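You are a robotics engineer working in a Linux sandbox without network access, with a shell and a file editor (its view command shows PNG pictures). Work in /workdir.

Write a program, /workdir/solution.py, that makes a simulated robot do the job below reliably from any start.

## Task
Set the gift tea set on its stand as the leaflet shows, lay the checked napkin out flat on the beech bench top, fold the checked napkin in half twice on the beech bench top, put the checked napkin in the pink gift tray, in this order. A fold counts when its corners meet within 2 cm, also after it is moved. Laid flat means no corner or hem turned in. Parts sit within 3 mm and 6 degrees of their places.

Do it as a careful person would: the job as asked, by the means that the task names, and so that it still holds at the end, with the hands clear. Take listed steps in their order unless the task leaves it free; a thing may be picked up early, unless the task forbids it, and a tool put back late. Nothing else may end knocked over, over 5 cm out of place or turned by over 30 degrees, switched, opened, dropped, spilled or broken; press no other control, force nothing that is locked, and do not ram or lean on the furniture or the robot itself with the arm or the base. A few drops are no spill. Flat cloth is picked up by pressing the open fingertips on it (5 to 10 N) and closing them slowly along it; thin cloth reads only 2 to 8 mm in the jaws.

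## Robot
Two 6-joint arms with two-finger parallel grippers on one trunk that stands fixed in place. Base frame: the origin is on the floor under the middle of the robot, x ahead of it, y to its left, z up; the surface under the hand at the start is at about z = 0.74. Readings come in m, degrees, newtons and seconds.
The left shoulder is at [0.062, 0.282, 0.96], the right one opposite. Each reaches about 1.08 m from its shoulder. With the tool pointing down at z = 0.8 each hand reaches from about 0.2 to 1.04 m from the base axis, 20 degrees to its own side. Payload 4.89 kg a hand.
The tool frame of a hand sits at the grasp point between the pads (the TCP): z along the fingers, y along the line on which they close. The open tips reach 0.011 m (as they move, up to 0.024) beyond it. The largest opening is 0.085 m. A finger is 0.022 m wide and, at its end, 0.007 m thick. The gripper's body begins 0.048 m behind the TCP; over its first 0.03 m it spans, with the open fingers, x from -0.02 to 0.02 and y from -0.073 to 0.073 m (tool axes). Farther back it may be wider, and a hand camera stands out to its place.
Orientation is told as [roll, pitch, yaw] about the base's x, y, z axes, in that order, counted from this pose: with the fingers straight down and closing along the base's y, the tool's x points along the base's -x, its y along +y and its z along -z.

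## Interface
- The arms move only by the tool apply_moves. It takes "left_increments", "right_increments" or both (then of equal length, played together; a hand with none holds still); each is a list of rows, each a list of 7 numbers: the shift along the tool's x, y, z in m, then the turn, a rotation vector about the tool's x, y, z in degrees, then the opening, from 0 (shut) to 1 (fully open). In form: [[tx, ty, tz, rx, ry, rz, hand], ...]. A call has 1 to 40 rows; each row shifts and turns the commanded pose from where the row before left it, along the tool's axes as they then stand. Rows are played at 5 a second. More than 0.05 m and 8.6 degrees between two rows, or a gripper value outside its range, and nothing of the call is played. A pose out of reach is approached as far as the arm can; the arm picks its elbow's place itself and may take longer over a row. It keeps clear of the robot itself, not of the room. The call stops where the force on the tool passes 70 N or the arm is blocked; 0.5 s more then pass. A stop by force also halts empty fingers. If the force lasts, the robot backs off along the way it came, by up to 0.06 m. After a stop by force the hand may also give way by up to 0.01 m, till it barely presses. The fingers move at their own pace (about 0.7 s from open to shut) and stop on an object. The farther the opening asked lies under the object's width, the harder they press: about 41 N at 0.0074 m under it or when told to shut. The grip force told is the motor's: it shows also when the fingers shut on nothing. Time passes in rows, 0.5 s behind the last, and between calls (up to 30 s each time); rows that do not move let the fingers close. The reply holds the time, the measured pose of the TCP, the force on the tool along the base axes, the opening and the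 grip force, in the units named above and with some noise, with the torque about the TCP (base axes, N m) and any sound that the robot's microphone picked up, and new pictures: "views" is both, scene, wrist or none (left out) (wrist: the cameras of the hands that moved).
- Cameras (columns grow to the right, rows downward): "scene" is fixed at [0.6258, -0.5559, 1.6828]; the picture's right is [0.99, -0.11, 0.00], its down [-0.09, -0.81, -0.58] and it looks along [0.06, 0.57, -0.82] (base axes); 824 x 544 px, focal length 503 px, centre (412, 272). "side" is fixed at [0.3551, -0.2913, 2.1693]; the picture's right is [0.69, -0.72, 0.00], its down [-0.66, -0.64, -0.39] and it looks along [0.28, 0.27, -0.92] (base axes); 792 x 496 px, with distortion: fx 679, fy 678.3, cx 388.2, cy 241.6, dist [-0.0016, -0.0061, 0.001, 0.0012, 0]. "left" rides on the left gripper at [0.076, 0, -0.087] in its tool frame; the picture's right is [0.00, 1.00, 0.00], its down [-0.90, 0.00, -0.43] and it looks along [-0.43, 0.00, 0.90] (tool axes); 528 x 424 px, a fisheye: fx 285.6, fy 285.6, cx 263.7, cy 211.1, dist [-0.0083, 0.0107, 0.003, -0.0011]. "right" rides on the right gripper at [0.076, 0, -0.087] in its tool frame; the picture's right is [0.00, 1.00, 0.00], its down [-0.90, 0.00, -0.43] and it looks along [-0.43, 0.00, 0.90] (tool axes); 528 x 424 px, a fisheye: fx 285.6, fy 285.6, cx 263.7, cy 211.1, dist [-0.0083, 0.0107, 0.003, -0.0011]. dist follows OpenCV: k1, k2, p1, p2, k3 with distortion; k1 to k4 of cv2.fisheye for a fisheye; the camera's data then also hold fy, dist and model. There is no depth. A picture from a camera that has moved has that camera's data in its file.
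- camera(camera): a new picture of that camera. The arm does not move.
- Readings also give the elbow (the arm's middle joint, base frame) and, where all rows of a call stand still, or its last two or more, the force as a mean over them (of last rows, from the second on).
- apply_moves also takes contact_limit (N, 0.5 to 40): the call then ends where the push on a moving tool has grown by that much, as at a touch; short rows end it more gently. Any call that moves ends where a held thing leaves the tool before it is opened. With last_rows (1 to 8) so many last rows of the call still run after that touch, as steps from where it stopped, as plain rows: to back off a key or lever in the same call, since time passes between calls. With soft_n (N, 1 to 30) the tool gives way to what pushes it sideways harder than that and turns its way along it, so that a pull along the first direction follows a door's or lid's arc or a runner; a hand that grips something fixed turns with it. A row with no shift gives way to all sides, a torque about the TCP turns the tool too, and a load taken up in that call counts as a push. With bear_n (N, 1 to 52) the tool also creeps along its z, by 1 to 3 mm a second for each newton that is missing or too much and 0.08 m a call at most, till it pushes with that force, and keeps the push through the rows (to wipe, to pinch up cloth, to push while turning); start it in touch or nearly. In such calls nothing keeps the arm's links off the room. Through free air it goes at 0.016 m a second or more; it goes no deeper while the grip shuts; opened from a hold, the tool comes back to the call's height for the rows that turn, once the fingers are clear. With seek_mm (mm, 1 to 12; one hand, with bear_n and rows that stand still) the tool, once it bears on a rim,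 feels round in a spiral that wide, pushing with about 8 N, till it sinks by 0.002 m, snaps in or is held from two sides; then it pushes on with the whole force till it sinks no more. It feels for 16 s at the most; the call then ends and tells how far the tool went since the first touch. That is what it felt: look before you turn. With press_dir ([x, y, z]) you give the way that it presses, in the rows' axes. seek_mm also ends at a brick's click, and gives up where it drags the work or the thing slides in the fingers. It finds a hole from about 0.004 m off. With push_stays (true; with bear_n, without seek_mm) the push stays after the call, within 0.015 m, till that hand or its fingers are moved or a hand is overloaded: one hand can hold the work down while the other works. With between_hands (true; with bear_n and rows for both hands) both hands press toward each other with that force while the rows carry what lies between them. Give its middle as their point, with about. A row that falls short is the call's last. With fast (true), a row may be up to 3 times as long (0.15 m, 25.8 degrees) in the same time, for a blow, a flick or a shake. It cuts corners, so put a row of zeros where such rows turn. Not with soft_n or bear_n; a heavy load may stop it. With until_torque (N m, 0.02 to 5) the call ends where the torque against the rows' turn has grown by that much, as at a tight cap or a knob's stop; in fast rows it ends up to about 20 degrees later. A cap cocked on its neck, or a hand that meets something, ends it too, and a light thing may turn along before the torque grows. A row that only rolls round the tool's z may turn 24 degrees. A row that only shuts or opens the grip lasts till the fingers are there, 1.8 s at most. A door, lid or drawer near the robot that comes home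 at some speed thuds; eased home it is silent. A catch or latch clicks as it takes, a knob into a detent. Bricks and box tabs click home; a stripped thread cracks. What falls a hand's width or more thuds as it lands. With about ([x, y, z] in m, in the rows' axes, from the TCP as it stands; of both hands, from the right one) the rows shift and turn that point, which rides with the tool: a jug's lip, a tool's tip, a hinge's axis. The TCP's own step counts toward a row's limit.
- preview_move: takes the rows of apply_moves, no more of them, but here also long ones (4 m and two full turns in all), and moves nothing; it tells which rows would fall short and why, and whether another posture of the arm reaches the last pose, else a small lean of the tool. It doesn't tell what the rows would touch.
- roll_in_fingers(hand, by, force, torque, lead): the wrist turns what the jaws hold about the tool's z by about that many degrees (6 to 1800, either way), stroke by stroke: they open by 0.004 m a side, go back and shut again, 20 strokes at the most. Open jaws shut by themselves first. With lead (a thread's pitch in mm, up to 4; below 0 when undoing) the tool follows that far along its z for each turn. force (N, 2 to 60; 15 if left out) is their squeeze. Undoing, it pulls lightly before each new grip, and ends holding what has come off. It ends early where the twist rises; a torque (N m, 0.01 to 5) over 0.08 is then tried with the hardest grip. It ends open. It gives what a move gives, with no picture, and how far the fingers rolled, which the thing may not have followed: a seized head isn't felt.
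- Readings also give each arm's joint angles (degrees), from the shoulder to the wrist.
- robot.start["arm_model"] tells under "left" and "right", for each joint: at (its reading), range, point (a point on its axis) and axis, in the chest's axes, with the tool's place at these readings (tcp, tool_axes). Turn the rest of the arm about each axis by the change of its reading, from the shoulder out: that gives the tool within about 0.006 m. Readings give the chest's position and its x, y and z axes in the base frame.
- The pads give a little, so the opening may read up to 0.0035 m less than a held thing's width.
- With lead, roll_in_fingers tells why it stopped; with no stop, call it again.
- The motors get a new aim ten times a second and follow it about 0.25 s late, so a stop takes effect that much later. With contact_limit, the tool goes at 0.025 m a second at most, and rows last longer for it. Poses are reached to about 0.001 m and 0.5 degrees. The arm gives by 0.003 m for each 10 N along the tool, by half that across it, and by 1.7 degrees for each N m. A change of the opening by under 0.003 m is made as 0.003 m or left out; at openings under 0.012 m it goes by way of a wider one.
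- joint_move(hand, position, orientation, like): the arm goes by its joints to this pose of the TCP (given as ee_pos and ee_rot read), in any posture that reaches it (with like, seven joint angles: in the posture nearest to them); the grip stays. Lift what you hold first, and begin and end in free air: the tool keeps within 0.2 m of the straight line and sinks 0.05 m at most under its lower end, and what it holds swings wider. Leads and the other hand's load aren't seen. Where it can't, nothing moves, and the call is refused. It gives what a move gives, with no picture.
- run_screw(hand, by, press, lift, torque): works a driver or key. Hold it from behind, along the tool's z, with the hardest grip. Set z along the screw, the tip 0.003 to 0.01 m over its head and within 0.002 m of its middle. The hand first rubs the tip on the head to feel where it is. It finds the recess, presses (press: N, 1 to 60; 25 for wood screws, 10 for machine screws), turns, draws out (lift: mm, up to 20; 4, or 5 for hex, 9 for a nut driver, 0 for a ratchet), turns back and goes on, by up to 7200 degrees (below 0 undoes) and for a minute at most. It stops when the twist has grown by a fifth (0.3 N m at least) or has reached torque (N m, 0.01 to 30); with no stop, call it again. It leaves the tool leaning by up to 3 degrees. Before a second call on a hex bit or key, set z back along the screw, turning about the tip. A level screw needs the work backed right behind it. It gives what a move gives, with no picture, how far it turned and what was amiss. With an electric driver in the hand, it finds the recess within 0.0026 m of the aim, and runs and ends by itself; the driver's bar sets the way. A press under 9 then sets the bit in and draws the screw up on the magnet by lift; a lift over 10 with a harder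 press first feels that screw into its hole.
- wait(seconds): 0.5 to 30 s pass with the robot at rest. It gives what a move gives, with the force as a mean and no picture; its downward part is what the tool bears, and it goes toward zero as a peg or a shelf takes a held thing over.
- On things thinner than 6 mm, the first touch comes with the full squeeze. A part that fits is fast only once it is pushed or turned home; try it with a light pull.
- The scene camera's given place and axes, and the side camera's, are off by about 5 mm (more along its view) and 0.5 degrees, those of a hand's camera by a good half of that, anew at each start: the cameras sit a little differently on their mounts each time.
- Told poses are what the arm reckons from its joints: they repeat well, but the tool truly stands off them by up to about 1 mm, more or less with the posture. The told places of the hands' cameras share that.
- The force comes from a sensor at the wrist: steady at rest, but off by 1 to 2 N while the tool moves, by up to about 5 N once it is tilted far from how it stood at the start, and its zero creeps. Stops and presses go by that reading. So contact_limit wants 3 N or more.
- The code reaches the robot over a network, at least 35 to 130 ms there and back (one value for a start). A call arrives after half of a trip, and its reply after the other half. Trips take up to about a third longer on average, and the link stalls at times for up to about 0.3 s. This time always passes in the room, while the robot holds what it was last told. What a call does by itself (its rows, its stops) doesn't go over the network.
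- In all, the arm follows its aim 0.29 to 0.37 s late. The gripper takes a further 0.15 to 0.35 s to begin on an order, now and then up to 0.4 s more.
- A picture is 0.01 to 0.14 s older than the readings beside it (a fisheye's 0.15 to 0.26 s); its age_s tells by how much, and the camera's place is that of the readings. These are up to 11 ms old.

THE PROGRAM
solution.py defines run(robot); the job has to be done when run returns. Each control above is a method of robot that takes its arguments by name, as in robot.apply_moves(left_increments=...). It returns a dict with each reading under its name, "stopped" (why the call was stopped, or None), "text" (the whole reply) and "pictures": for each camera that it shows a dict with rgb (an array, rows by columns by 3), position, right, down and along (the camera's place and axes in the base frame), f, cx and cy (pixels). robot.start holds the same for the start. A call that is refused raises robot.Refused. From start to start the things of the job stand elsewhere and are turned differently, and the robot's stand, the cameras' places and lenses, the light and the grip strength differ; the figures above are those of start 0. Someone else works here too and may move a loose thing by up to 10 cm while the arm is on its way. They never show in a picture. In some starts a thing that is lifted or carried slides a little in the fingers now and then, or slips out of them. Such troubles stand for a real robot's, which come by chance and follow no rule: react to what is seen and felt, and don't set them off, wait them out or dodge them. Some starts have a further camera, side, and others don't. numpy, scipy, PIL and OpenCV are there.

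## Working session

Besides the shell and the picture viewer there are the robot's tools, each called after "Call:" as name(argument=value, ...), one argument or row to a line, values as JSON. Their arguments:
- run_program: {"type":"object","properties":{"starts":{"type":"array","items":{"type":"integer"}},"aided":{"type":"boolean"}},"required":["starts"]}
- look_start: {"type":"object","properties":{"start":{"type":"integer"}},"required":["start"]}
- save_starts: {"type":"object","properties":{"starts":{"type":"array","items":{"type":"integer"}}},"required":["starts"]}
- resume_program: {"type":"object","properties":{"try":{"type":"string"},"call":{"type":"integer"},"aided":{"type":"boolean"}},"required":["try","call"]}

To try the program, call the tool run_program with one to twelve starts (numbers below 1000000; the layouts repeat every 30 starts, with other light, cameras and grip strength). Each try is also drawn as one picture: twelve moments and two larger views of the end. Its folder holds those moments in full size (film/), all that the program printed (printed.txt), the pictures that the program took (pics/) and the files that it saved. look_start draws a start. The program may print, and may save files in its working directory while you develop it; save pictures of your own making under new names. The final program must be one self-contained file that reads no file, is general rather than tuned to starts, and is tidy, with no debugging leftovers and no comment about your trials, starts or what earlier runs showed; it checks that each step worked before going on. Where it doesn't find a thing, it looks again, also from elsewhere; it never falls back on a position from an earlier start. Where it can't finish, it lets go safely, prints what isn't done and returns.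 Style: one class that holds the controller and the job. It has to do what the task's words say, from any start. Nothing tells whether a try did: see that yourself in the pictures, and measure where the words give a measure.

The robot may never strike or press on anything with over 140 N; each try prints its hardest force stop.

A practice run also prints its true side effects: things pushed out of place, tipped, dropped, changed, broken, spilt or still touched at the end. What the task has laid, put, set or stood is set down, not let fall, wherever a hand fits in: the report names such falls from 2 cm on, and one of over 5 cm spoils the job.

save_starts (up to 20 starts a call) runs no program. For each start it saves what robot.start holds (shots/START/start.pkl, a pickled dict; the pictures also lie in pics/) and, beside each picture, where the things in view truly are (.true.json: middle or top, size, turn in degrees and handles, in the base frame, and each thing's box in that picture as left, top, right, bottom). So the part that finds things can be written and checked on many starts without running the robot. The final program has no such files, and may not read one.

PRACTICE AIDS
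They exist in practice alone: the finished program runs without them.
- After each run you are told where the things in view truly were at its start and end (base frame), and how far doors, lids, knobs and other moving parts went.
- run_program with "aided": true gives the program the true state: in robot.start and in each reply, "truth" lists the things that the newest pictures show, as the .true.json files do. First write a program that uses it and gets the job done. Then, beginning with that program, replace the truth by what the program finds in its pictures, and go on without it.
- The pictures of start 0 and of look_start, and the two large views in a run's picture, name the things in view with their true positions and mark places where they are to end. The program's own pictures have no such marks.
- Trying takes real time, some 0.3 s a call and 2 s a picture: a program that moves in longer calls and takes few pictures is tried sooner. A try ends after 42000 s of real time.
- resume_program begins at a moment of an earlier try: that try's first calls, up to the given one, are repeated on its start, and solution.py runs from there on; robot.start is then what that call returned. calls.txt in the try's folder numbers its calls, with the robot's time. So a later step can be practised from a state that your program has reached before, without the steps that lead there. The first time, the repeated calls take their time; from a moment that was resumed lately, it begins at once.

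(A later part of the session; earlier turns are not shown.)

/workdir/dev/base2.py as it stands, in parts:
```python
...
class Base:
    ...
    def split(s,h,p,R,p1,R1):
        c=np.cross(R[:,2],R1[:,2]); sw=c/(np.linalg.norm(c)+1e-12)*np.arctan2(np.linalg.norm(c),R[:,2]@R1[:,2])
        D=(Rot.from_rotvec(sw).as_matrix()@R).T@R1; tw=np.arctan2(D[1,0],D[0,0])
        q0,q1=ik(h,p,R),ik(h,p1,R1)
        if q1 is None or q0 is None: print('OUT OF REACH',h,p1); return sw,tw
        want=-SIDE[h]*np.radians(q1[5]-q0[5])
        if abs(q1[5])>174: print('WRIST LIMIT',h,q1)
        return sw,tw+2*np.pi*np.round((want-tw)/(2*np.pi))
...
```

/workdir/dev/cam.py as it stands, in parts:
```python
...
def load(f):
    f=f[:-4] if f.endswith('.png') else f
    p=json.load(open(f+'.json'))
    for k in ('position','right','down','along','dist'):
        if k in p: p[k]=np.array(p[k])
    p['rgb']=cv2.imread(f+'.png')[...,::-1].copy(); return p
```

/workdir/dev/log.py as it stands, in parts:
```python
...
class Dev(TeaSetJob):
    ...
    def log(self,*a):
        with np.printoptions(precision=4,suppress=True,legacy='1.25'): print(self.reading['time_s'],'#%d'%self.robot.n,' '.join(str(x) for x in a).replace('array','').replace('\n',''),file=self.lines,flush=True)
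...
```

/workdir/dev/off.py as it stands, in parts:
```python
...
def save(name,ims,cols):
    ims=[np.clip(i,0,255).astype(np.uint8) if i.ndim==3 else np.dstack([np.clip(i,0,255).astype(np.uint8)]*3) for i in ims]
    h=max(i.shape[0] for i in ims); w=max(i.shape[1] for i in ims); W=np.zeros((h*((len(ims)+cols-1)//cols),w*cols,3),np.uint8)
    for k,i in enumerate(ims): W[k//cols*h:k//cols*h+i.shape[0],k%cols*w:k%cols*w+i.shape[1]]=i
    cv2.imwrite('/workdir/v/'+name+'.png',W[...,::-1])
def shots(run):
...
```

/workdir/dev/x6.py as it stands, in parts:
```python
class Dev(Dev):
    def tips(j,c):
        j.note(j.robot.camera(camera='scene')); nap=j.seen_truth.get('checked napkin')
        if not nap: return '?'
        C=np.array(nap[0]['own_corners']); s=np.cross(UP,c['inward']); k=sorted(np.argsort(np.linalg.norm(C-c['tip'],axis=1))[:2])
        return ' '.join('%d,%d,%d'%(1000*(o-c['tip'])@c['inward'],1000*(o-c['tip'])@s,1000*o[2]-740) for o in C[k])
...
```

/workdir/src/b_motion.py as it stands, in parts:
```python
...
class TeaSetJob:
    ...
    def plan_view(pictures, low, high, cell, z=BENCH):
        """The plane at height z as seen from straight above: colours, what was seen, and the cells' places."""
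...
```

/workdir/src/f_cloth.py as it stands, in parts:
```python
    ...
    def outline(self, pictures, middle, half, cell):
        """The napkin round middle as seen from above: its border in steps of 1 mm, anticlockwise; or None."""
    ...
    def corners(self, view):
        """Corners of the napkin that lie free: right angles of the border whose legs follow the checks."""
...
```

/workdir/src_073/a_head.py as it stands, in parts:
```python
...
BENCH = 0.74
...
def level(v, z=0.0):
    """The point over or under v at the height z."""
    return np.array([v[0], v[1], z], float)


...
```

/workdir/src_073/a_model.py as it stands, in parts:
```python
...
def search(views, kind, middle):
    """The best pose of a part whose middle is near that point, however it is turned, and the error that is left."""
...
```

```bash
cd /workdir && cat dev/rm.py; for s in 37 38 42 44 57; do echo "== $s"; grep -E "NAP (flat|released|settled|released2|smoothed)|folded|TROUBLE" runs/073_start$s/log.txt | cut -c1-330 | head -30; done
```

```text
# one line a start: greatest corner distance at each stage, and troubles after the first flat
import sys,glob,re,ast,itertools,numpy as np
for run in sys.argv[1:]:
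  for d in sorted(glob.glob(f'/workdir/runs/{run}_start*')):
    o=[]; on=False
    for l in open(d+'/log.txt'):
        m=re.search(r'NAP (\w+) (\[\[.*\]\]) (\[.*\])',l)
        if m:
            on=True; D=ast.literal_eval(m[3])
            if m[1]=='flat': o.append('| F')
            elif m[1] in('released','before'): o.append(m[1][0]+str(D[1]))
            elif m[1] not in('pinch','pinched','drawn'): o.append(m[1][:3]+str(D[-1]))
        elif on and 'TROUBLE step' in l: o.append('!'+'_'.join(l.split('TROUBLE step ')[1].split()[:5]))
        elif 'Traceback' in l: o.append('TB '+l.strip()[-50:])
    print(d.split('/')[-1],' '.join(o)[:420])
== 37
208.6 #94 NAP flat [[782, -131, 8], [791, 146, 1], [506, 163, 1], [498, -122, 1]] [277, 284, 285, 286, 397, 403] 0.98
237.0 #104 NAP released [[506, -120, 14], [527, 144, 12], [510, 162, 1], [505, -125, 1]] [14, 27, 265, 270, 282, 287] 0.51
244.1 #107 shot 22 left look/see_napkin/see_folded ([[506, -120, 14], [527, 144, 12], [510, 162, 1], [505, -125, 1]], 0.51)
244.1 #107 folded (([0.2976, 0.1464, 0.2954, 0.1486]), ([0.0038, 0.0029, 0.0061, 0.0053]), ([0.0019, 0.0019, 0.0019, 0.0019]))
265.4 #116 NAP settled [[508, -122, 1], [518, 152, 9], [514, 159, 1], [508, -121, 1]] [1, 11, 273, 274, 280, 281] 0.51
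268.8 #118 shot 23 left look/see_napkin/see_folded ([[508, -122, 1], [518, 152, 9], [514, 159, 1], [508, -121, 1]], 0.51)
271.9 #120 shot 24 left look/see_closely/see_folded ([[508, -122, 1], [518, 152, 9], [514, 159, 1], [508, -121, 1]], 0.51)
275.5 #122 shot 25 left look/see_closely/see_folded ([[508, -122, 1], [518, 152, 9], [514, 159, 1], [508, -121, 1]], 0.51)
275.5 #122 folded (([0.2966, 0.146 , 0.2947, 0.1491]), ([0.0031, 0.0021, 0.0091, 0.0114]), ([0.0029, 0.0029, 0.0029, 0.0029]))
282.9 #125 shot 26 left look/see_napkin/see_folded ([[508, -122, 1], [518, 152, 9], [514, 159, 1], [508, -121, 1]], 0.51)
282.9 #125 folded (([0.2965, 0.1453, 0.2955, 0.1508]), ([0.0043, 0.0022, 0.0104, 0.0114]), ([0.0032, 0.0032, 0.0032, 0.0032]))
303.5 #133 shot 27 right look/see_napkin/see_folded ([[514, -352, -7], [506, -78, 8], [501, -71, 1], [514, -351, -8]], 0.51)
306.5 #135 shot 28 right look/see_closely/see_folded ([[514, -352, -7], [506, -78, 8], [501, -71, 1], [514, -351, -8]], 0.51)
309.8 #137 shot 29 right look/see_closely/see_folded ([[514, -352, -7], [506, -78, 8], [501, -71, 1], [514, -351, -8]], 0.51)
309.8 #137 folded (([0.2717, 0.1454, 0.2656, 0.1491]), ([0.0019, 0.0015, 0.0086, 0.0017]), ([0.0019, 0.0019, 0.0019, 0.0019]))
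330.9 #146 NAP released2 [[505, -65, 9], [500, -78, 2], [501, -73, 1], [500, -72, 15]] [5, 10, 12, 14, 14, 16] 0.26
334.3 #148 shot 30 right look/see_napkin/see_folded ([[505, -65, 9], [500, -78, 2], [501, -73, 1], [500, -72, 15]], 0.26)
334.3 #148 folded (([0.1506, 0.1498, 0.1507, 0.1483]), ([0.0005, 0.0054, 0.0115, 0.0028]), ([0.0011, 0.0011, 0.0011, 0.0011]))
344.9 #153 NAP smoothed [[494, -61, 5], [497, -76, 1], [500, -73, 1], [488, -64, 14]] [4, 11, 14, 16, 20, 20] 0.27
348.2 #155 shot 31 right look/see_napkin/see_folded ([[494, -61, 5], [497, -76, 1], [500, -73, 1], [488, -64, 14]], 0.27)
348.2 #155 folded (([0.1554, 0.1606, 0.1511, 0.1461]), ([0.    , 0.0132, 0.0085, 0.0004]), ([0.001, 0.001, 0.001, 0.001]))
348.2 #155 TROUBLE step 2 Trouble("the napkin's edges do not meet")
350.2 #157 shot 32 right look/see_napkin/see_folded ([[494, -61, 5], [497, -76, 1], [500, -73, 1], [488, -64, 14]], 0.27)
350.2 #157 folded (([0.1561, 0.1603, 0.151 , 0.1462]), ([0.0008, 0.0133, 0.0085, 0.0004]), ([0.0012, 0.0012, 0.0012, 0.0012]))
350.2 #157 TROUBLE step 2 Trouble("the napkin's edges do not meet")
382.9 #171 TROUBLE Trouble('no second corner is in reach')
711.2 #311 TROUBLE Trouble('the napkin is not where it was seen')
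1044.4 #457 TROUBLE Trouble('no second corner is in reach')
1256.0 #551 TROUBLE Trouble('no second corner is in reach')
== 38
207.4 #99 TROUBLE Trouble('a pinch came up empty')
563.3 #266 NAP flat [[804, -159, 1], [517, -145, 1], [534, 140, 16], [812, 125, 1]] [279, 284, 286, 287, 400, 403] 0.98
590.5 #276 NAP released [[805, -158, 1], [790, -139, 16], [807, 124, 10], [808, 127, 1]] [10, 28, 264, 267, 282, 285] 0.51
597.2 #279 shot 47 right look/see_napkin/see_folded ([[805, -158, 1], [790, -139, 16], [807, 124, 10], [808, 127, 1]], 0.51)
597.2 #279 folded (([0.3025, 0.1462, 0.2871, 0.149 ]), ([0.0048, 0.0061, 0.0048, 0.0112]), ([0.0029, 0.0029, 0.0029, 0.0029]))
619.3 #288 NAP settled [[820, -169, 1], [813, -160, 10], [816, 110, 1], [811, 113, 1]] [6, 15, 270, 273, 279, 282] 0.5
626.1 #291 shot 48 right look/see_napkin/see_folded ([[820, -169, 1], [813, -160, 10], [816, 110, 1], [811, 113, 1]], 0.5)
629.2 #293 shot 49 right look/see_closely/see_folded ([[820, -169, 1], [813, -160, 10], [816, 110, 1], [811, 113, 1]], 0.5)
632.4 #295 shot 50 right look/see_closely/see_folded ([[820, -169, 1], [813, -160, 10], [816, 110, 1], [811, 113, 1]], 0.5)
632.4 #295 folded (([0.2999, 0.1446, 0.2875, 0.1535]), ([0.0061, 0.0048, 0.0059, 0.0146]), ([0.0035, 0.0035, 0.0035, 0.0035]))
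632.4 #295 TROUBLE step 1 Trouble("the napkin's edges do not meet")
771.3 #362 TROUBLE Trouble('no second corner is in reach')
810.5 #375 TROUBLE Trouble('no second corner is in reach')
848.7 #388 TROUBLE Trouble('no second corner is in reach')
1136.5 #521 NAP flat [[785, -187, 1], [504, -185, 1], [508, 97, 11], [785, 93, 1]] [277, 280, 281, 282, 395, 397] 0.99
1165.3 #531 NAP released [[512, -180, 15], [509, -177, 1], [510, 97, 11], [511, 85, 14]] [12, 15, 262, 265, 274, 277] 0.49
1171.8 #534 shot 87 right look/see_napkin/see_folded ([[512, -180, 15], [509, -177, 1], [510, 97, 11], [511, 85, 14]], 0.49)
1171.8 #534 folded (([0.2977, 0.1456, 0.2967, 0.1474]), ([0.0046, 0.0032, 0.0091, 0.012 ]), ([0.0022, 0.0022, 0.0022, 0.0022]))
1197.9 #544 NAP settled [[510, -179, 9], [507, -177, 6], [493, 107, 4], [499, 96, 10]] [5, 14, 273, 275, 284, 287] 0.5
1201.1 #546 shot 88 left look/see_napkin/see_folded ([[510, -179, 9], [507, -177, 6], [493, 107, 4], [499, 96, 10]], 0.5)
1204.2 #548 shot 89 left look/see_closely/see_folded ([[510, -179, 9], [507, -177, 6], [493, 107, 4], [499, 96, 10]], 0.5)
1207.4 #550 shot 90 left look/see_closely/see_folded ([[510, -179, 9], [507, -177, 6], [493, 107, 4], [499, 96, 10]], 0.5)
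1210.5 #552 folded (([0.2998, 0.1451, 0.2981, 0.1484]), ([0.0032, 0.004 , 0.0075, 0.0079]), ([0.0025, 0.0025, 0.0025, 0.0025]))
1218.3 #555 shot 92 right look/see_napkin/see_folded ([[510, -179, 9], [507, -177, 6], [493, 107, 4], [499, 96, 10]], 0.5)
1218.3 #555 folded (([0.2991, 0.1453, 0.297 , 0.1483]), ([0.0027, 0.0046, 0.007 , 0.0085]), ([0.0024, 0.0024, 0.0024, 0.0024]))
1234.3 #562 shot 93 right look/see_napkin/see_folded ([[502, -407, 3], [500, -405, -4], [497, -117, 3], [503, -129, 10]], 0.5)
1237.1 #564 shot 94 right look/see_closely/see_folded ([[502, -407, 3], [500, -405, -4], [497, -117, 3], [503, -129, 10]], 0.5)
1240.1 #566 shot 95 right look/see_closely/see_folded ([[502, -407, 3], [500, -405, -4], [497, -117, 3], [503, -129, 10]], 0.5)
1240.1 #566 folded (([0.2693, 0.1459, 0.2645, 0.1477]), ([0.001 , 0.0024, 0.0064, 0.0002]), ([0.0019, 0.0019, 0.0019, 0.0019]))
1260.6 #575 NAP released2 [[500, -117, 4], [498, -130, 21], [497, -116, 2], [503, -128, 9]] [4, 12, 13, 15, 21, 24] 0.26
== 42
290.4 #138 NAP flat [[783, -54, 1], [768, -336, 8], [484, -335, 2], [500, -49, 10]] [282, 283, 284, 287, 393, 410] 1.0
318.1 #148 NAP released [[490, -55, 16], [484, -319, 10], [478, -336, 2], [508, -50, 3]] [20, 23, 264, 270, 282, 288] 0.5
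325.1 #151 shot 31 right look/see_napkin/see_folded ([[490, -55, 16], [484, -319, 10], [478, -336, 2], [508, -50, 3]], 0.5)
325.1 #151 folded (([0.2963, 0.1511, 0.2979, 0.138 ]), ([0.0027, 0.0009, 0.0086, 0.0151]), ([0.006, 0.006, 0.006, 0.006]))
353.6 #161 NAP settled [[485, -60, 5], [468, -326, 1], [469, -341, 1], [503, -61, 1]] [15, 18, 267, 267, 281, 282] 0.53
362.2 #164 shot 32 right look/see_napkin/see_folded ([[485, -60, 5], [468, -326, 1], [469, -341, 1], [503, -61, 1]], 0.53)
365.3 #166 shot 33 right look/see_closely/see_folded ([[485, -60, 5], [468, -326, 1], [469, -341, 1], [503, -61, 1]], 0.53)
368.6 #168 shot 34 right look/see_closely/see_folded ([[485, -60, 5], [468, -326, 1], [469, -341, 1], [503, -61, 1]], 0.53)
368.6 #168 folded (([0.2997, 0.1569, 0.2911, 0.1552]), ([0.004 , 0.0028, 0.0104, 0.0221]), ([0.0029, 0.0029, 0.0029, 0.0029]))
368.6 #168 TROUBLE step 1 Trouble("the napkin's edges do not meet")
447.8 #205 TROUBLE Trouble('no second corner is in reach')
691.3 #320 NAP flat [[786, -82, 1], [793, -361, 11], [508, -378, 4], [503, -90, 6]] [279, 283, 286, 288, 397, 406] 0.97
719.1 #330 NAP released [[508, -95, 10], [515, -372, 4], [511, -377, 4], [509, -89, 5]] [6, 8, 277, 282, 283, 288] 0.5
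727.1 #333 shot 64 right look/see_napkin/see_folded ([[508, -95, 10], [515, -372, 4], [511, -377, 4], [509, -89, 5]], 0.5)
727.1 #333 folded (([0.2968, 0.1448, 0.2955, 0.1493]), ([0.0058, 0.0011, 0.0082, 0.0055]), ([0.0021, 0.0021, 0.0021, 0.0021]))
749.4 #342 NAP settled [[509, -94, 5], [515, -371, 1], [518, -372, 1], [510, -92, 5]] [2, 3, 277, 278, 279, 280] 0.49
752.7 #344 shot 65 right look/see_napkin/see_folded ([[509, -94, 5], [515, -371, 1], [518, -372, 1], [510, -92, 5]], 0.49)
755.8 #346 shot 66 right look/see_closely/see_folded ([[509, -94, 5], [515, -371, 1], [518, -372, 1], [510, -92, 5]], 0.49)
759.0 #348 shot 67 right look/see_closely/see_folded ([[509, -94, 5], [515, -371, 1], [518, -372, 1], [510, -92, 5]], 0.49)
759.0 #348 folded (([0.296 , 0.145 , 0.2925, 0.149 ]), ([0.0057, 0.0012, 0.0082, 0.0122]), ([0.0042, 0.0042, 0.0042, 0.0042]))
762.2 #350 shot 68 right look/see_napkin/see_folded ([[509, -94, 5], [515, -371, 1], [518, -372, 1], [510, -92, 5]], 0.49)
762.2 #350 folded (([0.2954, 0.1455, 0.2956, 0.1486]), ([0.0056, 0.0013, 0.0101, 0.0121]), ([0.0032, 0.0032, 0.0032, 0.0032]))
777.2 #357 shot 69 right look/see_napkin/see_folded ([[514, -221, 5], [512, -500, -2], [515, -501, -2], [516, -219, 5]], 0.5)
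780.4 #359 shot 70 right look/see_closely/see_folded ([[514, -221, 5], [512, -500, -2], [515, -501, -2], [516, -219, 5]], 0.5)
783.6 #361 shot 71 right look/see_closely/see_folded ([[514, -221, 5], [512, -500, -2], [515, -501, -2], [516, -219, 5]], 0.5)
783.6 #361 folded (([0.2632, 0.146 , 0.2645, 0.1465]), ([0.0011, 0.002 , 0.0078, 0.0003]), ([0.0013, 0.0013, 0.0013, 0.0013]))
803.9 #370 NAP released2 [[514, -221, 5], [516, -217, 12], [521, -217, 12], [514, -219, 3]] [3, 5, 8, 9, 11, 12] 0.25
807.1 #372 shot 72 right look/see_napkin/see_folded ([[514, -221, 5], [516, -217, 12], [521, -217, 12], [514, -219, 3]], 0.25)
807.1 #372 folded (([0.15  , 0.1452, 0.1373, 0.1482]), ([0.0034, 0.0045, 0.0089, 0.0022]), ([0.0017, 0.0017, 0.0017, 0.0017]))
817.6 #377 NAP smoothed [[513, -221, 2], [511, -215, 2], [515, -214, 5], [514, -219, 1]] [2, 5, 5, 6, 6, 8] 0.25
== 44
236.4 #108 NAP flat [[741, 148, 1], [731, -132, 7], [448, -122, 14], [455, 165, 4]] [280, 283, 287, 287, 399, 405] 0.98
265.4 #118 NAP released [[455, 153, 13], [443, -114, 6], [450, -122, 9], [458, 166, 3]] [11, 17, 267, 275, 280, 288] 0.5
271.8 #121 shot 22 right look/see_napkin/see_folded ([[455, 153, 13], [443, -114, 6], [450, -122, 9], [458, 166, 3]], 0.5)
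271.8 #121 folded (([0.3   , 0.1447, 0.2944, 0.1528]), ([0.0019, 0.0022, 0.0109, 0.0135]), ([0.0034, 0.0034, 0.0034, 0.0034]))
298.5 #131 NAP settled [[451, 149, 7], [428, -128, 1], [437, -132, 3], [462, 152, 2]] [10, 12, 278, 281, 282, 285] 0.5
301.8 #133 shot 23 left look/see_napkin/see_folded ([[451, 149, 7], [428, -128, 1], [437, -132, 3], [462, 152, 2]], 0.5)
305.3 #135 shot 24 left look/see_closely/see_folded ([[451, 149, 7], [428, -128, 1], [437, -132, 3], [462, 152, 2]], 0.5)
308.8 #137 shot 25 left look/see_closely/see_folded ([[451, 149, 7], [428, -128, 1], [437, -132, 3], [462, 152, 2]], 0.5)
308.8 #137 folded (([0.3004, 0.1479, 0.295 , 0.1529]), ([0.0026, 0.0036, 0.0108, 0.0112]), ([0.0031, 0.0031, 0.0031, 0.0031]))
308.8 #137 TROUBLE step 1 Trouble("the napkin's edges do not meet")
469.2 #210 TROUBLE Trouble('no second corner is in reach')
670.6 #301 TROUBLE Trouble('a pinch came up empty')
1260.7 #564 NAP flat [[453, 145, 5], [454, -136, 6], [734, -140, 4], [732, 138, 7]] [278, 279, 280, 281, 390, 400] 0.97
1286.7 #574 NAP released [[459, 144, 4], [457, -138, 1], [466, -136, 18], [460, 140, 7]] [5, 19, 276, 278, 280, 282] 0.49
1293.7 #577 shot 99 left look/see_napkin/see_folded ([[459, 144, 4], [457, -138, 1], [466, -136, 18], [460, 140, 7]], 0.49)
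1293.7 #577 folded (([0.299 , 0.147 , 0.2931, 0.1475]), ([0.0025, 0.0026, 0.0096, 0.0091]), ([0.004, 0.004, 0.004, 0.004]))
1315.8 #586 NAP settled [[460, 142, 4], [458, -137, 1], [457, -138, 1], [460, 139, 4]] [1, 3, 276, 277, 279, 280] 0.51
1319.2 #588 shot 100 left look/see_napkin/see_folded ([[460, 142, 4], [458, -137, 1], [457, -138, 1], [460, 139, 4]], 0.51)
1322.3 #590 shot 101 left look/see_closely/see_folded ([[460, 142, 4], [458, -137, 1], [457, -138, 1], [460, 139, 4]], 0.51)
1325.8 #592 shot 102 left look/see_closely/see_folded ([[460, 142, 4], [458, -137, 1], [457, -138, 1], [460, 139, 4]], 0.51)
1325.8 #592 folded (([0.2984, 0.148 , 0.2938, 0.1453]), ([0.0015, 0.0024, 0.0116, 0.0112]), ([0.0039, 0.0039, 0.0039, 0.0039]))
1333.3 #595 shot 103 left look/see_napkin/see_folded ([[460, 142, 4], [458, -137, 1], [457, -138, 1], [460, 139, 4]], 0.51)
1333.3 #595 folded (([0.3023, 0.1485, 0.2936, 0.1467]), ([0.0018, 0.004 , 0.0133, 0.0106]), ([0.0058, 0.0058, 0.0058, 0.0058]))
1354.1 #603 shot 104 right look/see_napkin/see_folded ([[458, -117, 4], [454, -397, -5], [453, -399, -2], [458, -121, 4]], 0.51)
1357.3 #605 shot 105 right look/see_closely/see_folded ([[458, -117, 4], [454, -397, -5], [453, -399, -2], [458, -121, 4]], 0.51)
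1360.4 #607 shot 106 right look/see_closely/see_folded ([[458, -117, 4], [454, -397, -5], [453, -399, -2], [458, -121, 4]], 0.51)
1360.4 #607 folded (([0.266 , 0.1492, 0.2664, 0.1453]), ([0.0007, 0.0019, 0.0121, 0.0004]), ([0.0042, 0.0042, 0.0042, 0.0042]))
1380.9 #616 NAP released2 [[456, -118, 1], [458, -121, 15], [460, -114, 12], [455, -122, 8]] [8, 8, 8, 10, 12, 14] 0.27
1384.2 #618 shot 107 right look/see_napkin/see_folded ([[456, -118, 1], [458, -121, 15], [460, -114, 12], [455, -122, 8]], 0.27)
1384.2 #618 folded (([0.149 , 0.1431, 0.1483, 0.1558]), ([0.0034, 0.0015, 0.0094, 0.0026]), ([0.0013, 0.0013, 0.0013, 0.0013]))
== 57
313.5 #150 NAP flat [[690, -23, 2], [707, -303, 1], [421, -322, 3], [413, -45, 11]] [277, 278, 281, 287, 391, 402] 0.99
341.7 #160 NAP released [[420, -47, 21], [434, -312, 14], [420, -323, 3], [420, -46, 10]] [11, 21, 265, 266, 277, 277] 0.51
349.6 #163 shot 34 right look/see_napkin/see_folded ([[420, -47, 21], [434, -312, 14], [420, -323, 3], [420, -46, 10]], 0.51)
349.6 #163 folded (([0.298 , 0.1473, 0.2958, 0.1477]), ([0.0034, 0.0032, 0.0102, 0.0086]), ([0.002, 0.002, 0.002, 0.002]))
371.8 #172 NAP settled [[418, -41, 6], [423, -321, 8], [422, -322, 3], [420, -46, 4]] [5, 6, 275, 276, 280, 281] 0.51
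375.1 #174 shot 35 right look/see_napkin/see_folded ([[418, -41, 6], [423, -321, 8], [422, -322, 3], [420, -46, 4]], 0.51)
378.3 #176 shot 36 right look/see_closely/see_folded ([[418, -41, 6], [423, -321, 8], [422, -322, 3], [420, -46, 4]], 0.51)
381.6 #178 shot 37 right look/see_closely/see_folded ([[418, -41, 6], [423, -321, 8], [422, -322, 3], [420, -46, 4]], 0.51)
381.6 #178 folded (([0.3006, 0.1471, 0.2917, 0.1456]), ([0.0028, 0.0031, 0.008 , 0.0082]), ([0.0019, 0.0019, 0.0019, 0.0019]))
384.9 #180 shot 38 right look/see_napkin/see_folded ([[418, -41, 6], [423, -321, 8], [422, -322, 3], [420, -46, 4]], 0.51)
384.9 #180 folded (([0.2991, 0.1475, 0.2928, 0.1478]), ([0.0036, 0.0033, 0.0085, 0.0093]), ([0.0018, 0.0018, 0.0018, 0.0018]))
401.3 #187 shot 39 right look/see_napkin/see_folded ([[423, -220, 6], [420, -502, 8], [419, -502, -2], [424, -225, 4]], 0.52)
404.5 #189 shot 40 right look/see_closely/see_folded ([[423, -220, 6], [420, -502, 8], [419, -502, -2], [424, -225, 4]], 0.52)
407.8 #191 shot 41 right look/see_closely/see_folded ([[423, -220, 6], [420, -502, 8], [419, -502, -2], [424, -225, 4]], 0.52)
407.8 #191 folded (([0.2677, 0.1485, 0.2642, 0.1435]), ([0.0004, 0.0033, 0.0078, 0.0005]), ([0.0016, 0.0016, 0.0016, 0.0016]))
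428.5 #200 NAP released2 [[421, -221, 6], [432, -218, 3], [421, -220, 12], [423, -226, 3]] [6, 6, 11, 12, 12, 14] 0.26
431.8 #202 shot 42 right look/see_napkin/see_folded ([[421, -221, 6], [432, -218, 3], [421, -220, 12], [423, -226, 3]], 0.26)
431.8 #202 folded (([0.1495, 0.1496, 0.1459, 0.1489]), ([0.0025, 0.0026, 0.011 , 0.0014]), ([0.0015, 0.0015, 0.0015, 0.0015]))
442.6 #207 NAP smoothed [[420, -221, 4], [432, -223, 3], [416, -215, 12], [422, -225, 2]] [5, 10, 11, 12, 15, 20] 0.26
445.7 #209 shot 43 right look/see_napkin/see_folded ([[420, -221, 4], [432, -223, 3], [416, -215, 12], [422, -225, 2]], 0.26)
445.7 #209 folded (([0.1475, 0.1525, 0.1493, 0.1464]), ([0.0014, 0.0029, 0.008 , 0.0015]), ([0.0009, 0.0009, 0.0009, 0.0009]))
447.8 #211 shot 44 right look/see_napkin/see_folded ([[420, -221, 4], [432, -223, 3], [416, -215, 12], [422, -225, 2]], 0.26)
447.8 #211 folded (([0.1467, 0.152 , 0.1496, 0.147 ]), ([0.001 , 0.0017, 0.0086, 0.0015]), ([0.0009, 0.0009, 0.0009, 0.0009]))
464.3 #218 shot 45 right look/see_napkin/see_folded ([[325, -375, 4], [336, -378, 3], [321, -371, 12], [327, -380, 2]], 0.26)
464.3 #218 folded (([0.1053, 0.1503, 0.1125, 0.1488]), ([0.0007, 0.0026, 0.0082, 0.001 ]), ([0.0013, 0.0013, 0.0013, 0.0013]))
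497.7 #232 shot 48 right look/see_napkin/see_folded ([[325, -375, 4], [336, -378, 3], [321, -371, 12], [327, -380, 2]], 0.26)
497.7 #232 folded (([0.1067, 0.15  , 0.1139, 0.1488]), ([0.0008, 0.0026, 0.0072, 0.002 ]), ([0.0012, 0.0012, 0.0012, 0.0012]))
522.1 #243 shot 49 right look/see_napkin/see_folded ([[326, -297, 17], [331, -293, 13], [318, -295, 7], [329, -293, 16]], 0.26)
522.1 #243 folded (([0.1472, 0.1436, 0.1467, 0.1536]), ([0.0027, 0.0021, 0.0005, 0.0089]), ([0.0014, 0.0014, 0.0014, 0.0014]))
```

```bash
cd /workdir && ls runs | sed 's/_start.*//' | sort -u | tail -14 | tr '\n' ' '; echo; python3 - <<'E'
import glob,re,ast
rows=[]
for d in sorted(glob.glob('/workdir/runs/0[67]*_start*')):
    try: L=open(d+'/log.txt').read().splitlines()
    except: continue
    cur=None
    for l in L:
        m=re.search(r'NAP (\w+) (\[\[.*\]\]) (\[.*\])',l)
        if not m: continue
        D=ast.literal_eval(m[3])
        if m[1]=='released2':
            cur=[d.split('/')[-1],('rel',D[-1])]; rows.append(cur)
        elif m[1]=='flat': cur=None
        elif cur is not None and m[1] in('smoothed','slid','loaded','end'): cur.append((m[1][:3],D[-1]))
for r in rows: print(r[0],' '.join('%s%d'%x for x in r[1:]))
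E
```

```text
060 061 062 063 064 065 066 067 068 069 070 071 072 073 
060_start19 rel31 smo28
061_start0 rel41 smo26 loa27 end28
061_start12 rel20 smo21 loa20 end20
061_start13 rel31 smo24 loa19 end17
061_start15 rel37 smo24 loa33 end33
061_start2 rel21 smo21 loa23
061_start21 rel64 smo68 loa73 end73
061_start22 rel31 smo16 loa25 end25
061_start24 rel124 smo14 loa16 end16
061_start28 rel39 smo22 loa21 end21
061_start5 rel133 smo113 loa19 end18
061_start7 rel107 smo106
061_start7 rel23 smo23 loa27 end27
061_start8 rel27 smo26 loa27 end26
062_start19 rel196
063_start19 rel12
064_start19 rel18 loa27
065_start19 rel55
067_start0 rel20
067_start0 rel16
067_start0 rel16 loa16 end15
067_start12 rel20 loa14 end14
067_start13 rel30
067_start13 rel20 loa26 end26
067_start15 rel13 loa14 end13
067_start2 rel19 loa20 end20
067_start21 rel12 loa18 end19
067_start22 rel14 loa18 end18
067_start24 rel19 loa37 end36
067_start28 rel10 loa10 end9
067_start5 rel12
067_start5 rel10 loa9 end9
067_start7 rel23 loa13 end13
067_start8 rel20 loa23 end22
068_start1 rel12 smo12 sli13 loa15 end14
068_start11 rel18 smo16 sli16 loa15 end12
068_start14 rel20 smo18 sli18 loa22 end18
068_start16 rel13 smo10 sli10 loa11 end9
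068_start19 rel16 smo16 sli16 loa12 end11
068_start20 rel8 smo9 sli8 loa13 end10
068_start25 rel15 smo13 sli15 loa22 end20
068_start27 rel19 smo7 sli6 loa15
068_start3 rel9 smo9 sli9 loa6 end9
068_start4 rel8 smo8 sli8 loa19 end18
068_start6 rel21 smo22 sli23 loa26 end23
068_start9 rel19 smo18 sli18 loa21 end18
073_start32 rel12 smo12 sli12 sli11 sli11 loa14 end13
073_start36 rel20 smo17 sli17 sli17 sli17 loa18 end19
073_start37 rel16 smo20 end221
073_start38 rel24 smo20 sli20 sli20 sli20 loa5 end5
073_start39 rel11 smo10 sli10 sli9 sli9 loa9 end9
073_start42 rel12 smo8 sli8 sli7 sli7 sli6 sli6 sli6 sli6 sli6 sli6 loa10 end9
073_start44 rel14 smo24 end366
073_start46 rel17 smo18 sli18 sli18 sli18 loa18 end17
073_start52 rel11 smo10 sli10 sli10 sli10 loa8 end7
073_start53 rel17 smo15 sli15 sli15 sli15 loa16 end16
073_start57 rel14 smo20 sli20 sli19 sli19 loa14 end15
073_start58 rel17 smo16 sli16 sli16 sli16 loa10 end9
```

```bash
cd /workdir && for d in runs/068_start* runs/073_start*; do echo "== $(basename $d)"; grep -E "REL (before|released2|smoothed|end)" $d/log.txt | awk '{$1="";$2="";$3=""; print}' | tac | awk '!s[$1]++' | tac; done
```

```text
== 068_start1
   before -9,5,7 -288,7,-5 -284,5,-11 -6,9,5 max 7 top 10
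   released2 -10,4,6 -3,7,10 -7,6,17 -7,8,5 max 12 top 17
   smoothed -9,3,5 -3,4,8 -6,2,15 -7,7,4 max 12 top 15
   end -1,0,9 0,-2,11 -1,0,20 2,2,7 max 14 top 20
== 068_start11
   before -284,0,11 -285,0,-3 -10,0,1 -6,11,3 max 14 top 12
   released2 -6,5,3 -11,1,15 -10,0,1 -5,10,1 max 18 top 21
   smoothed 18,-18,1 11,-22,10 11,-19,1 21,-13,1 max 16 top 20
   end 1,0,5 1,-4,12 -4,-2,5 1,5,5 max 12 top 24
== 068_start14
   before -7,5,5 -284,3,3 -285,2,-4 -3,21,1 max 17 top 15
   released2 -8,5,3 -8,14,10 -8,13,19 -4,20,1 max 20 top 29
   smoothed -7,3,2 -6,11,3 -1,5,13 -3,18,1 max 18 top 28
   end 0,-3,7 -1,2,7 -1,-6,17 2,7,5 max 18 top 22
== 068_start16
   before -4,7,13 -281,0,-3 -285,-6,-5 -5,9,1 max 12 top 13
   released2 -3,4,5 -5,12,12 -4,3,13 -4,8,1 max 13 top 17
   smoothed -2,4,5 0,5,8 -2,1,7 -4,8,1 max 10 top 14
   end 0,0,8 1,0,9 -1,-3,9 -1,4,5 max 9 top 18
== 068_start19
   before -9,4,10 -285,0,-5 -285,1,-8 -9,5,6 max 4 top 10
   released2 -7,2,2 0,12,10 -1,9,11 -10,3,1 max 16 top 19
   smoothed -8,2,4 4,7,7 1,6,8 -10,3,2 max 16 top 19
   end 0,0,6 2,0,10 -3,-1,13 2,3,5 max 11 top 20
== 068_start20
   before -7,4,6 -291,-3,1 -289,-4,-1 -7,2,5 max 3 top 8
   released2 -8,2,2 0,3,1 -1,3,5 -8,1,1 max 8 top 17
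   smoothed -8,2,2 0,2,2 -1,3,3 -7,0,1 max 9 top 17
   end -2,-2,5 1,0,5 -2,-3,5 3,5,5 max 10 top 19
== 068_start25
   before -8,4,8 -3,13,1 -285,1,-4 -285,3,6 max 12 top 24
   released2 -7,2,1 -4,12,1 -8,2,11 -5,3,1 max 15 top 24
   smoothed -6,2,1 -4,12,1 -7,1,8 -4,1,1 max 13 top 24
   end 1,0,5 3,10,5 -4,-7,10 0,-3,5 max 20 top 26
== 068_start27
   before -3,0,1 -8,9,8 -286,-1,4 -287,9,-5 max 14 top 15
   released2 -3,0,1 -8,8,8 -6,3,5 -6,12,16 max 19 top 24
   smoothed -1,-1,1 -1,0,2 1,-3,2 3,1,5 max 7 top 21
== 068_start3
   before -6,8,1 -4,6,2 -286,0,6 -290,10,-1 max 13 top 16
   released2 -9,8,1 -6,3,4 0,6,3 -4,11,5 max 9 top 14
   smoothed -8,8,1 -6,2,3 0,6,2 -2,8,4 max 9 top 15
   end -1,0,5 0,-1,5 1,-1,6 0,1,13 max 9 top 18
== 068_start4
   before -7,9,12 -289,3,0 -290,5,-1 -7,8,6 max 6 top 12
   released2 -5,5,4 -1,5,6 -5,7,6 -7,7,1 max 8 top 20
   smoothed -5,5,3 -1,4,5 -4,5,5 -7,7,1 max 8 top 20
   end 2,0,7 -2,-2,8 -4,-5,10 3,9,5 max 18 top 26
== 068_start6
   before -6,9,11 -23,15,1 -290,5,-2 -287,13,8 max 20 top 14
   released2 -6,5,5 -24,14,0 -6,3,7 -10,18,2 max 21 top 18
   smoothed -6,4,4 -24,14,0 -6,0,4 -16,16,3 max 22 top 18
   end 7,-6,7 -9,10,5 2,-10,7 -1,6,7 max 23 top 25
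== 068_start9
   before -1,19,1 -291,17,0 -286,-4,7 -7,10,9 max 24 top 15
   released2 -2,18,1 0,25,15 -2,22,2 -6,8,8 max 19 top 29
   smoothed 22,-1,1 30,-1,5 29,-16,1 22,-17,3 max 18 top 28
   end -1,7,5 7,7,8 -1,-8,7 -4,-5,7 max 18 top 32
== 073_start32
   before -7,7,2 -8,3,2 -287,2,-3 -289,4,-3 max 4 top 11
   released2 -8,7,1 -10,3,1 -7,-1,4 0,0,1 max 12 top 16
   smoothed -8,7,1 -9,3,1 -7,-1,4 0,0,1 max 12 top 16
   end 0,6,9 0,3,11 4,-5,5 -4,-3,5 max 13 top 16
== 073_start36
   before -3,7,1 -9,2,7 -288,-5,1 -285,2,-8 max 12 top 16
   released2 -4,5,1 -9,2,9 5,13,2 -13,19,5 max 20 top 21
   smoothed 1,3,1 -1,-2,6 14,2,1 0,3,6 max 17 top 19
   end -1,0,17 -1,-4,5 -7,-1,5 10,5,6 max 19 top 18
== 073_start37
   before -286,5,-7 -12,9,8 -5,4,1 -285,5,-8 max 11 top 9
   released2 0,8,9 -12,3,2 -7,4,1 -6,3,15 max 16 top 19
   smoothed 4,-2,5 -10,0,1 -7,3,1 1,-8,14 max 20 top 20
   end 52,67,11 59,93,1 -76,-79,1 -36,-81,7 max 41 top 39
== 073_start38
   before -292,-1,3 -290,-3,-4 -2,3,3 -14,8,10 max 15 top 10
   released2 -2,6,4 -15,3,21 -1,3,2 -13,8,9 max 24 top 21
   smoothed 1,2,1 -11,-2,16 -2,3,2 -8,1,5 max 20 top 17
   end -3,0,8 0,0,7 0,0,11 2,0,9 max 5 top 17
== 073_start39
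   before -6,8,8 -287,8,1 -293,11,2 -11,8,4 max 7 top 10
   released2 -7,7,6 -10,4,12 -8,6,12 -12,7,2 max 11 top 19
   smoothed -7,8,4 -8,4,8 -6,4,8 -13,8,2 max 10 top 19
   end -2,2,6 0,-2,5 1,-3,5 0,4,8 max 9 top 21
== 073_start42
   before -5,6,5 -284,6,-2 -285,9,-2 -3,8,5 max 3 top 10
   released2 -5,6,5 -1,8,12 -1,13,12 -3,6,3 max 12 top 26
   smoothed -5,5,2 0,3,2 1,7,5 -3,6,1 max 8 top 26
   end 0,-1,7 0,-3,6 1,0,5 -3,4,8 max 9 top 31
== 073_start44
   before -5,11,4 -285,8,-5 -287,7,-2 -9,11,4 max 4 top 9
   released2 -6,9,1 -9,11,15 -2,13,12 -10,8,8 max 14 top 17
   smoothed -6,8,1 4,-10,9 10,-8,5 -6,4,2 max 24 top 16
   end -107,-131,18 116,-126,7 118,154,1 -126,102,1 max 0 top 36
== 073_start46
   before -1,5,1 -287,4,-3 -289,0,5 -13,14,14 max 20 top 14
   released2 -2,5,1 -7,6,11 0,8,2 -14,14,8 max 17 top 21
   smoothed -1,5,1 -5,3,8 1,7,1 -14,14,5 max 18 top 21
   end -1,-5,8 3,0,5 -5,-4,8 4,10,7 max 17 top 22
== 073_start52
   before -7,7,5 -292,6,-2 -291,5,-3 -10,7,1 max 5 top 7
   released2 -8,6,3 -2,6,8 -4,5,8 -11,6,1 max 11 top 16
   smoothed -8,6,2 -2,5,5 -3,3,6 -11,6,1 max 10 top 16
   end 0,1,8 -2,-1,5 2,-2,5 0,2,10 max 7 top 19
== 073_start53
   before -8,4,1 -292,-2,1 -288,1,-10 -10,3,1 max 12 top 8
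   released2 -9,3,1 2,4,3 0,4,14 -11,2,1 max 17 top 19
   smoothed -9,3,1 2,2,4 0,2,10 -11,2,1 max 15 top 19
   end 1,1,10 -3,-2,6 0,-2,5 3,4,18 max 16 top 20
== 073_start57
   before -3,6,6 -285,-3,8 -285,-4,-2 -8,7,4 max 10 top 9
   released2 -4,4,6 -1,15,3 -3,4,12 -9,6,3 max 14 top 18
   smoothed -4,3,4 -6,15,3 1,0,12 -8,5,2 max 20 top 18
   end -2,0,17 2,4,13 0,-8,7 1,3,16 max 15 top 19
== 073_start58
   before -6,6,1 -9,5,1 -288,8,-2 -290,11,-4 max 4 top 14
   released2 -7,6,1 -9,3,1 -6,7,7 -11,12,15 max 17 top 18
   smoothed -7,5,1 -9,3,1 -6,7,5 -10,11,15 max 16 top 18
   end 0,-1,13 0,-1,12 0,0,5 0,2,5 max 9 top 17
```

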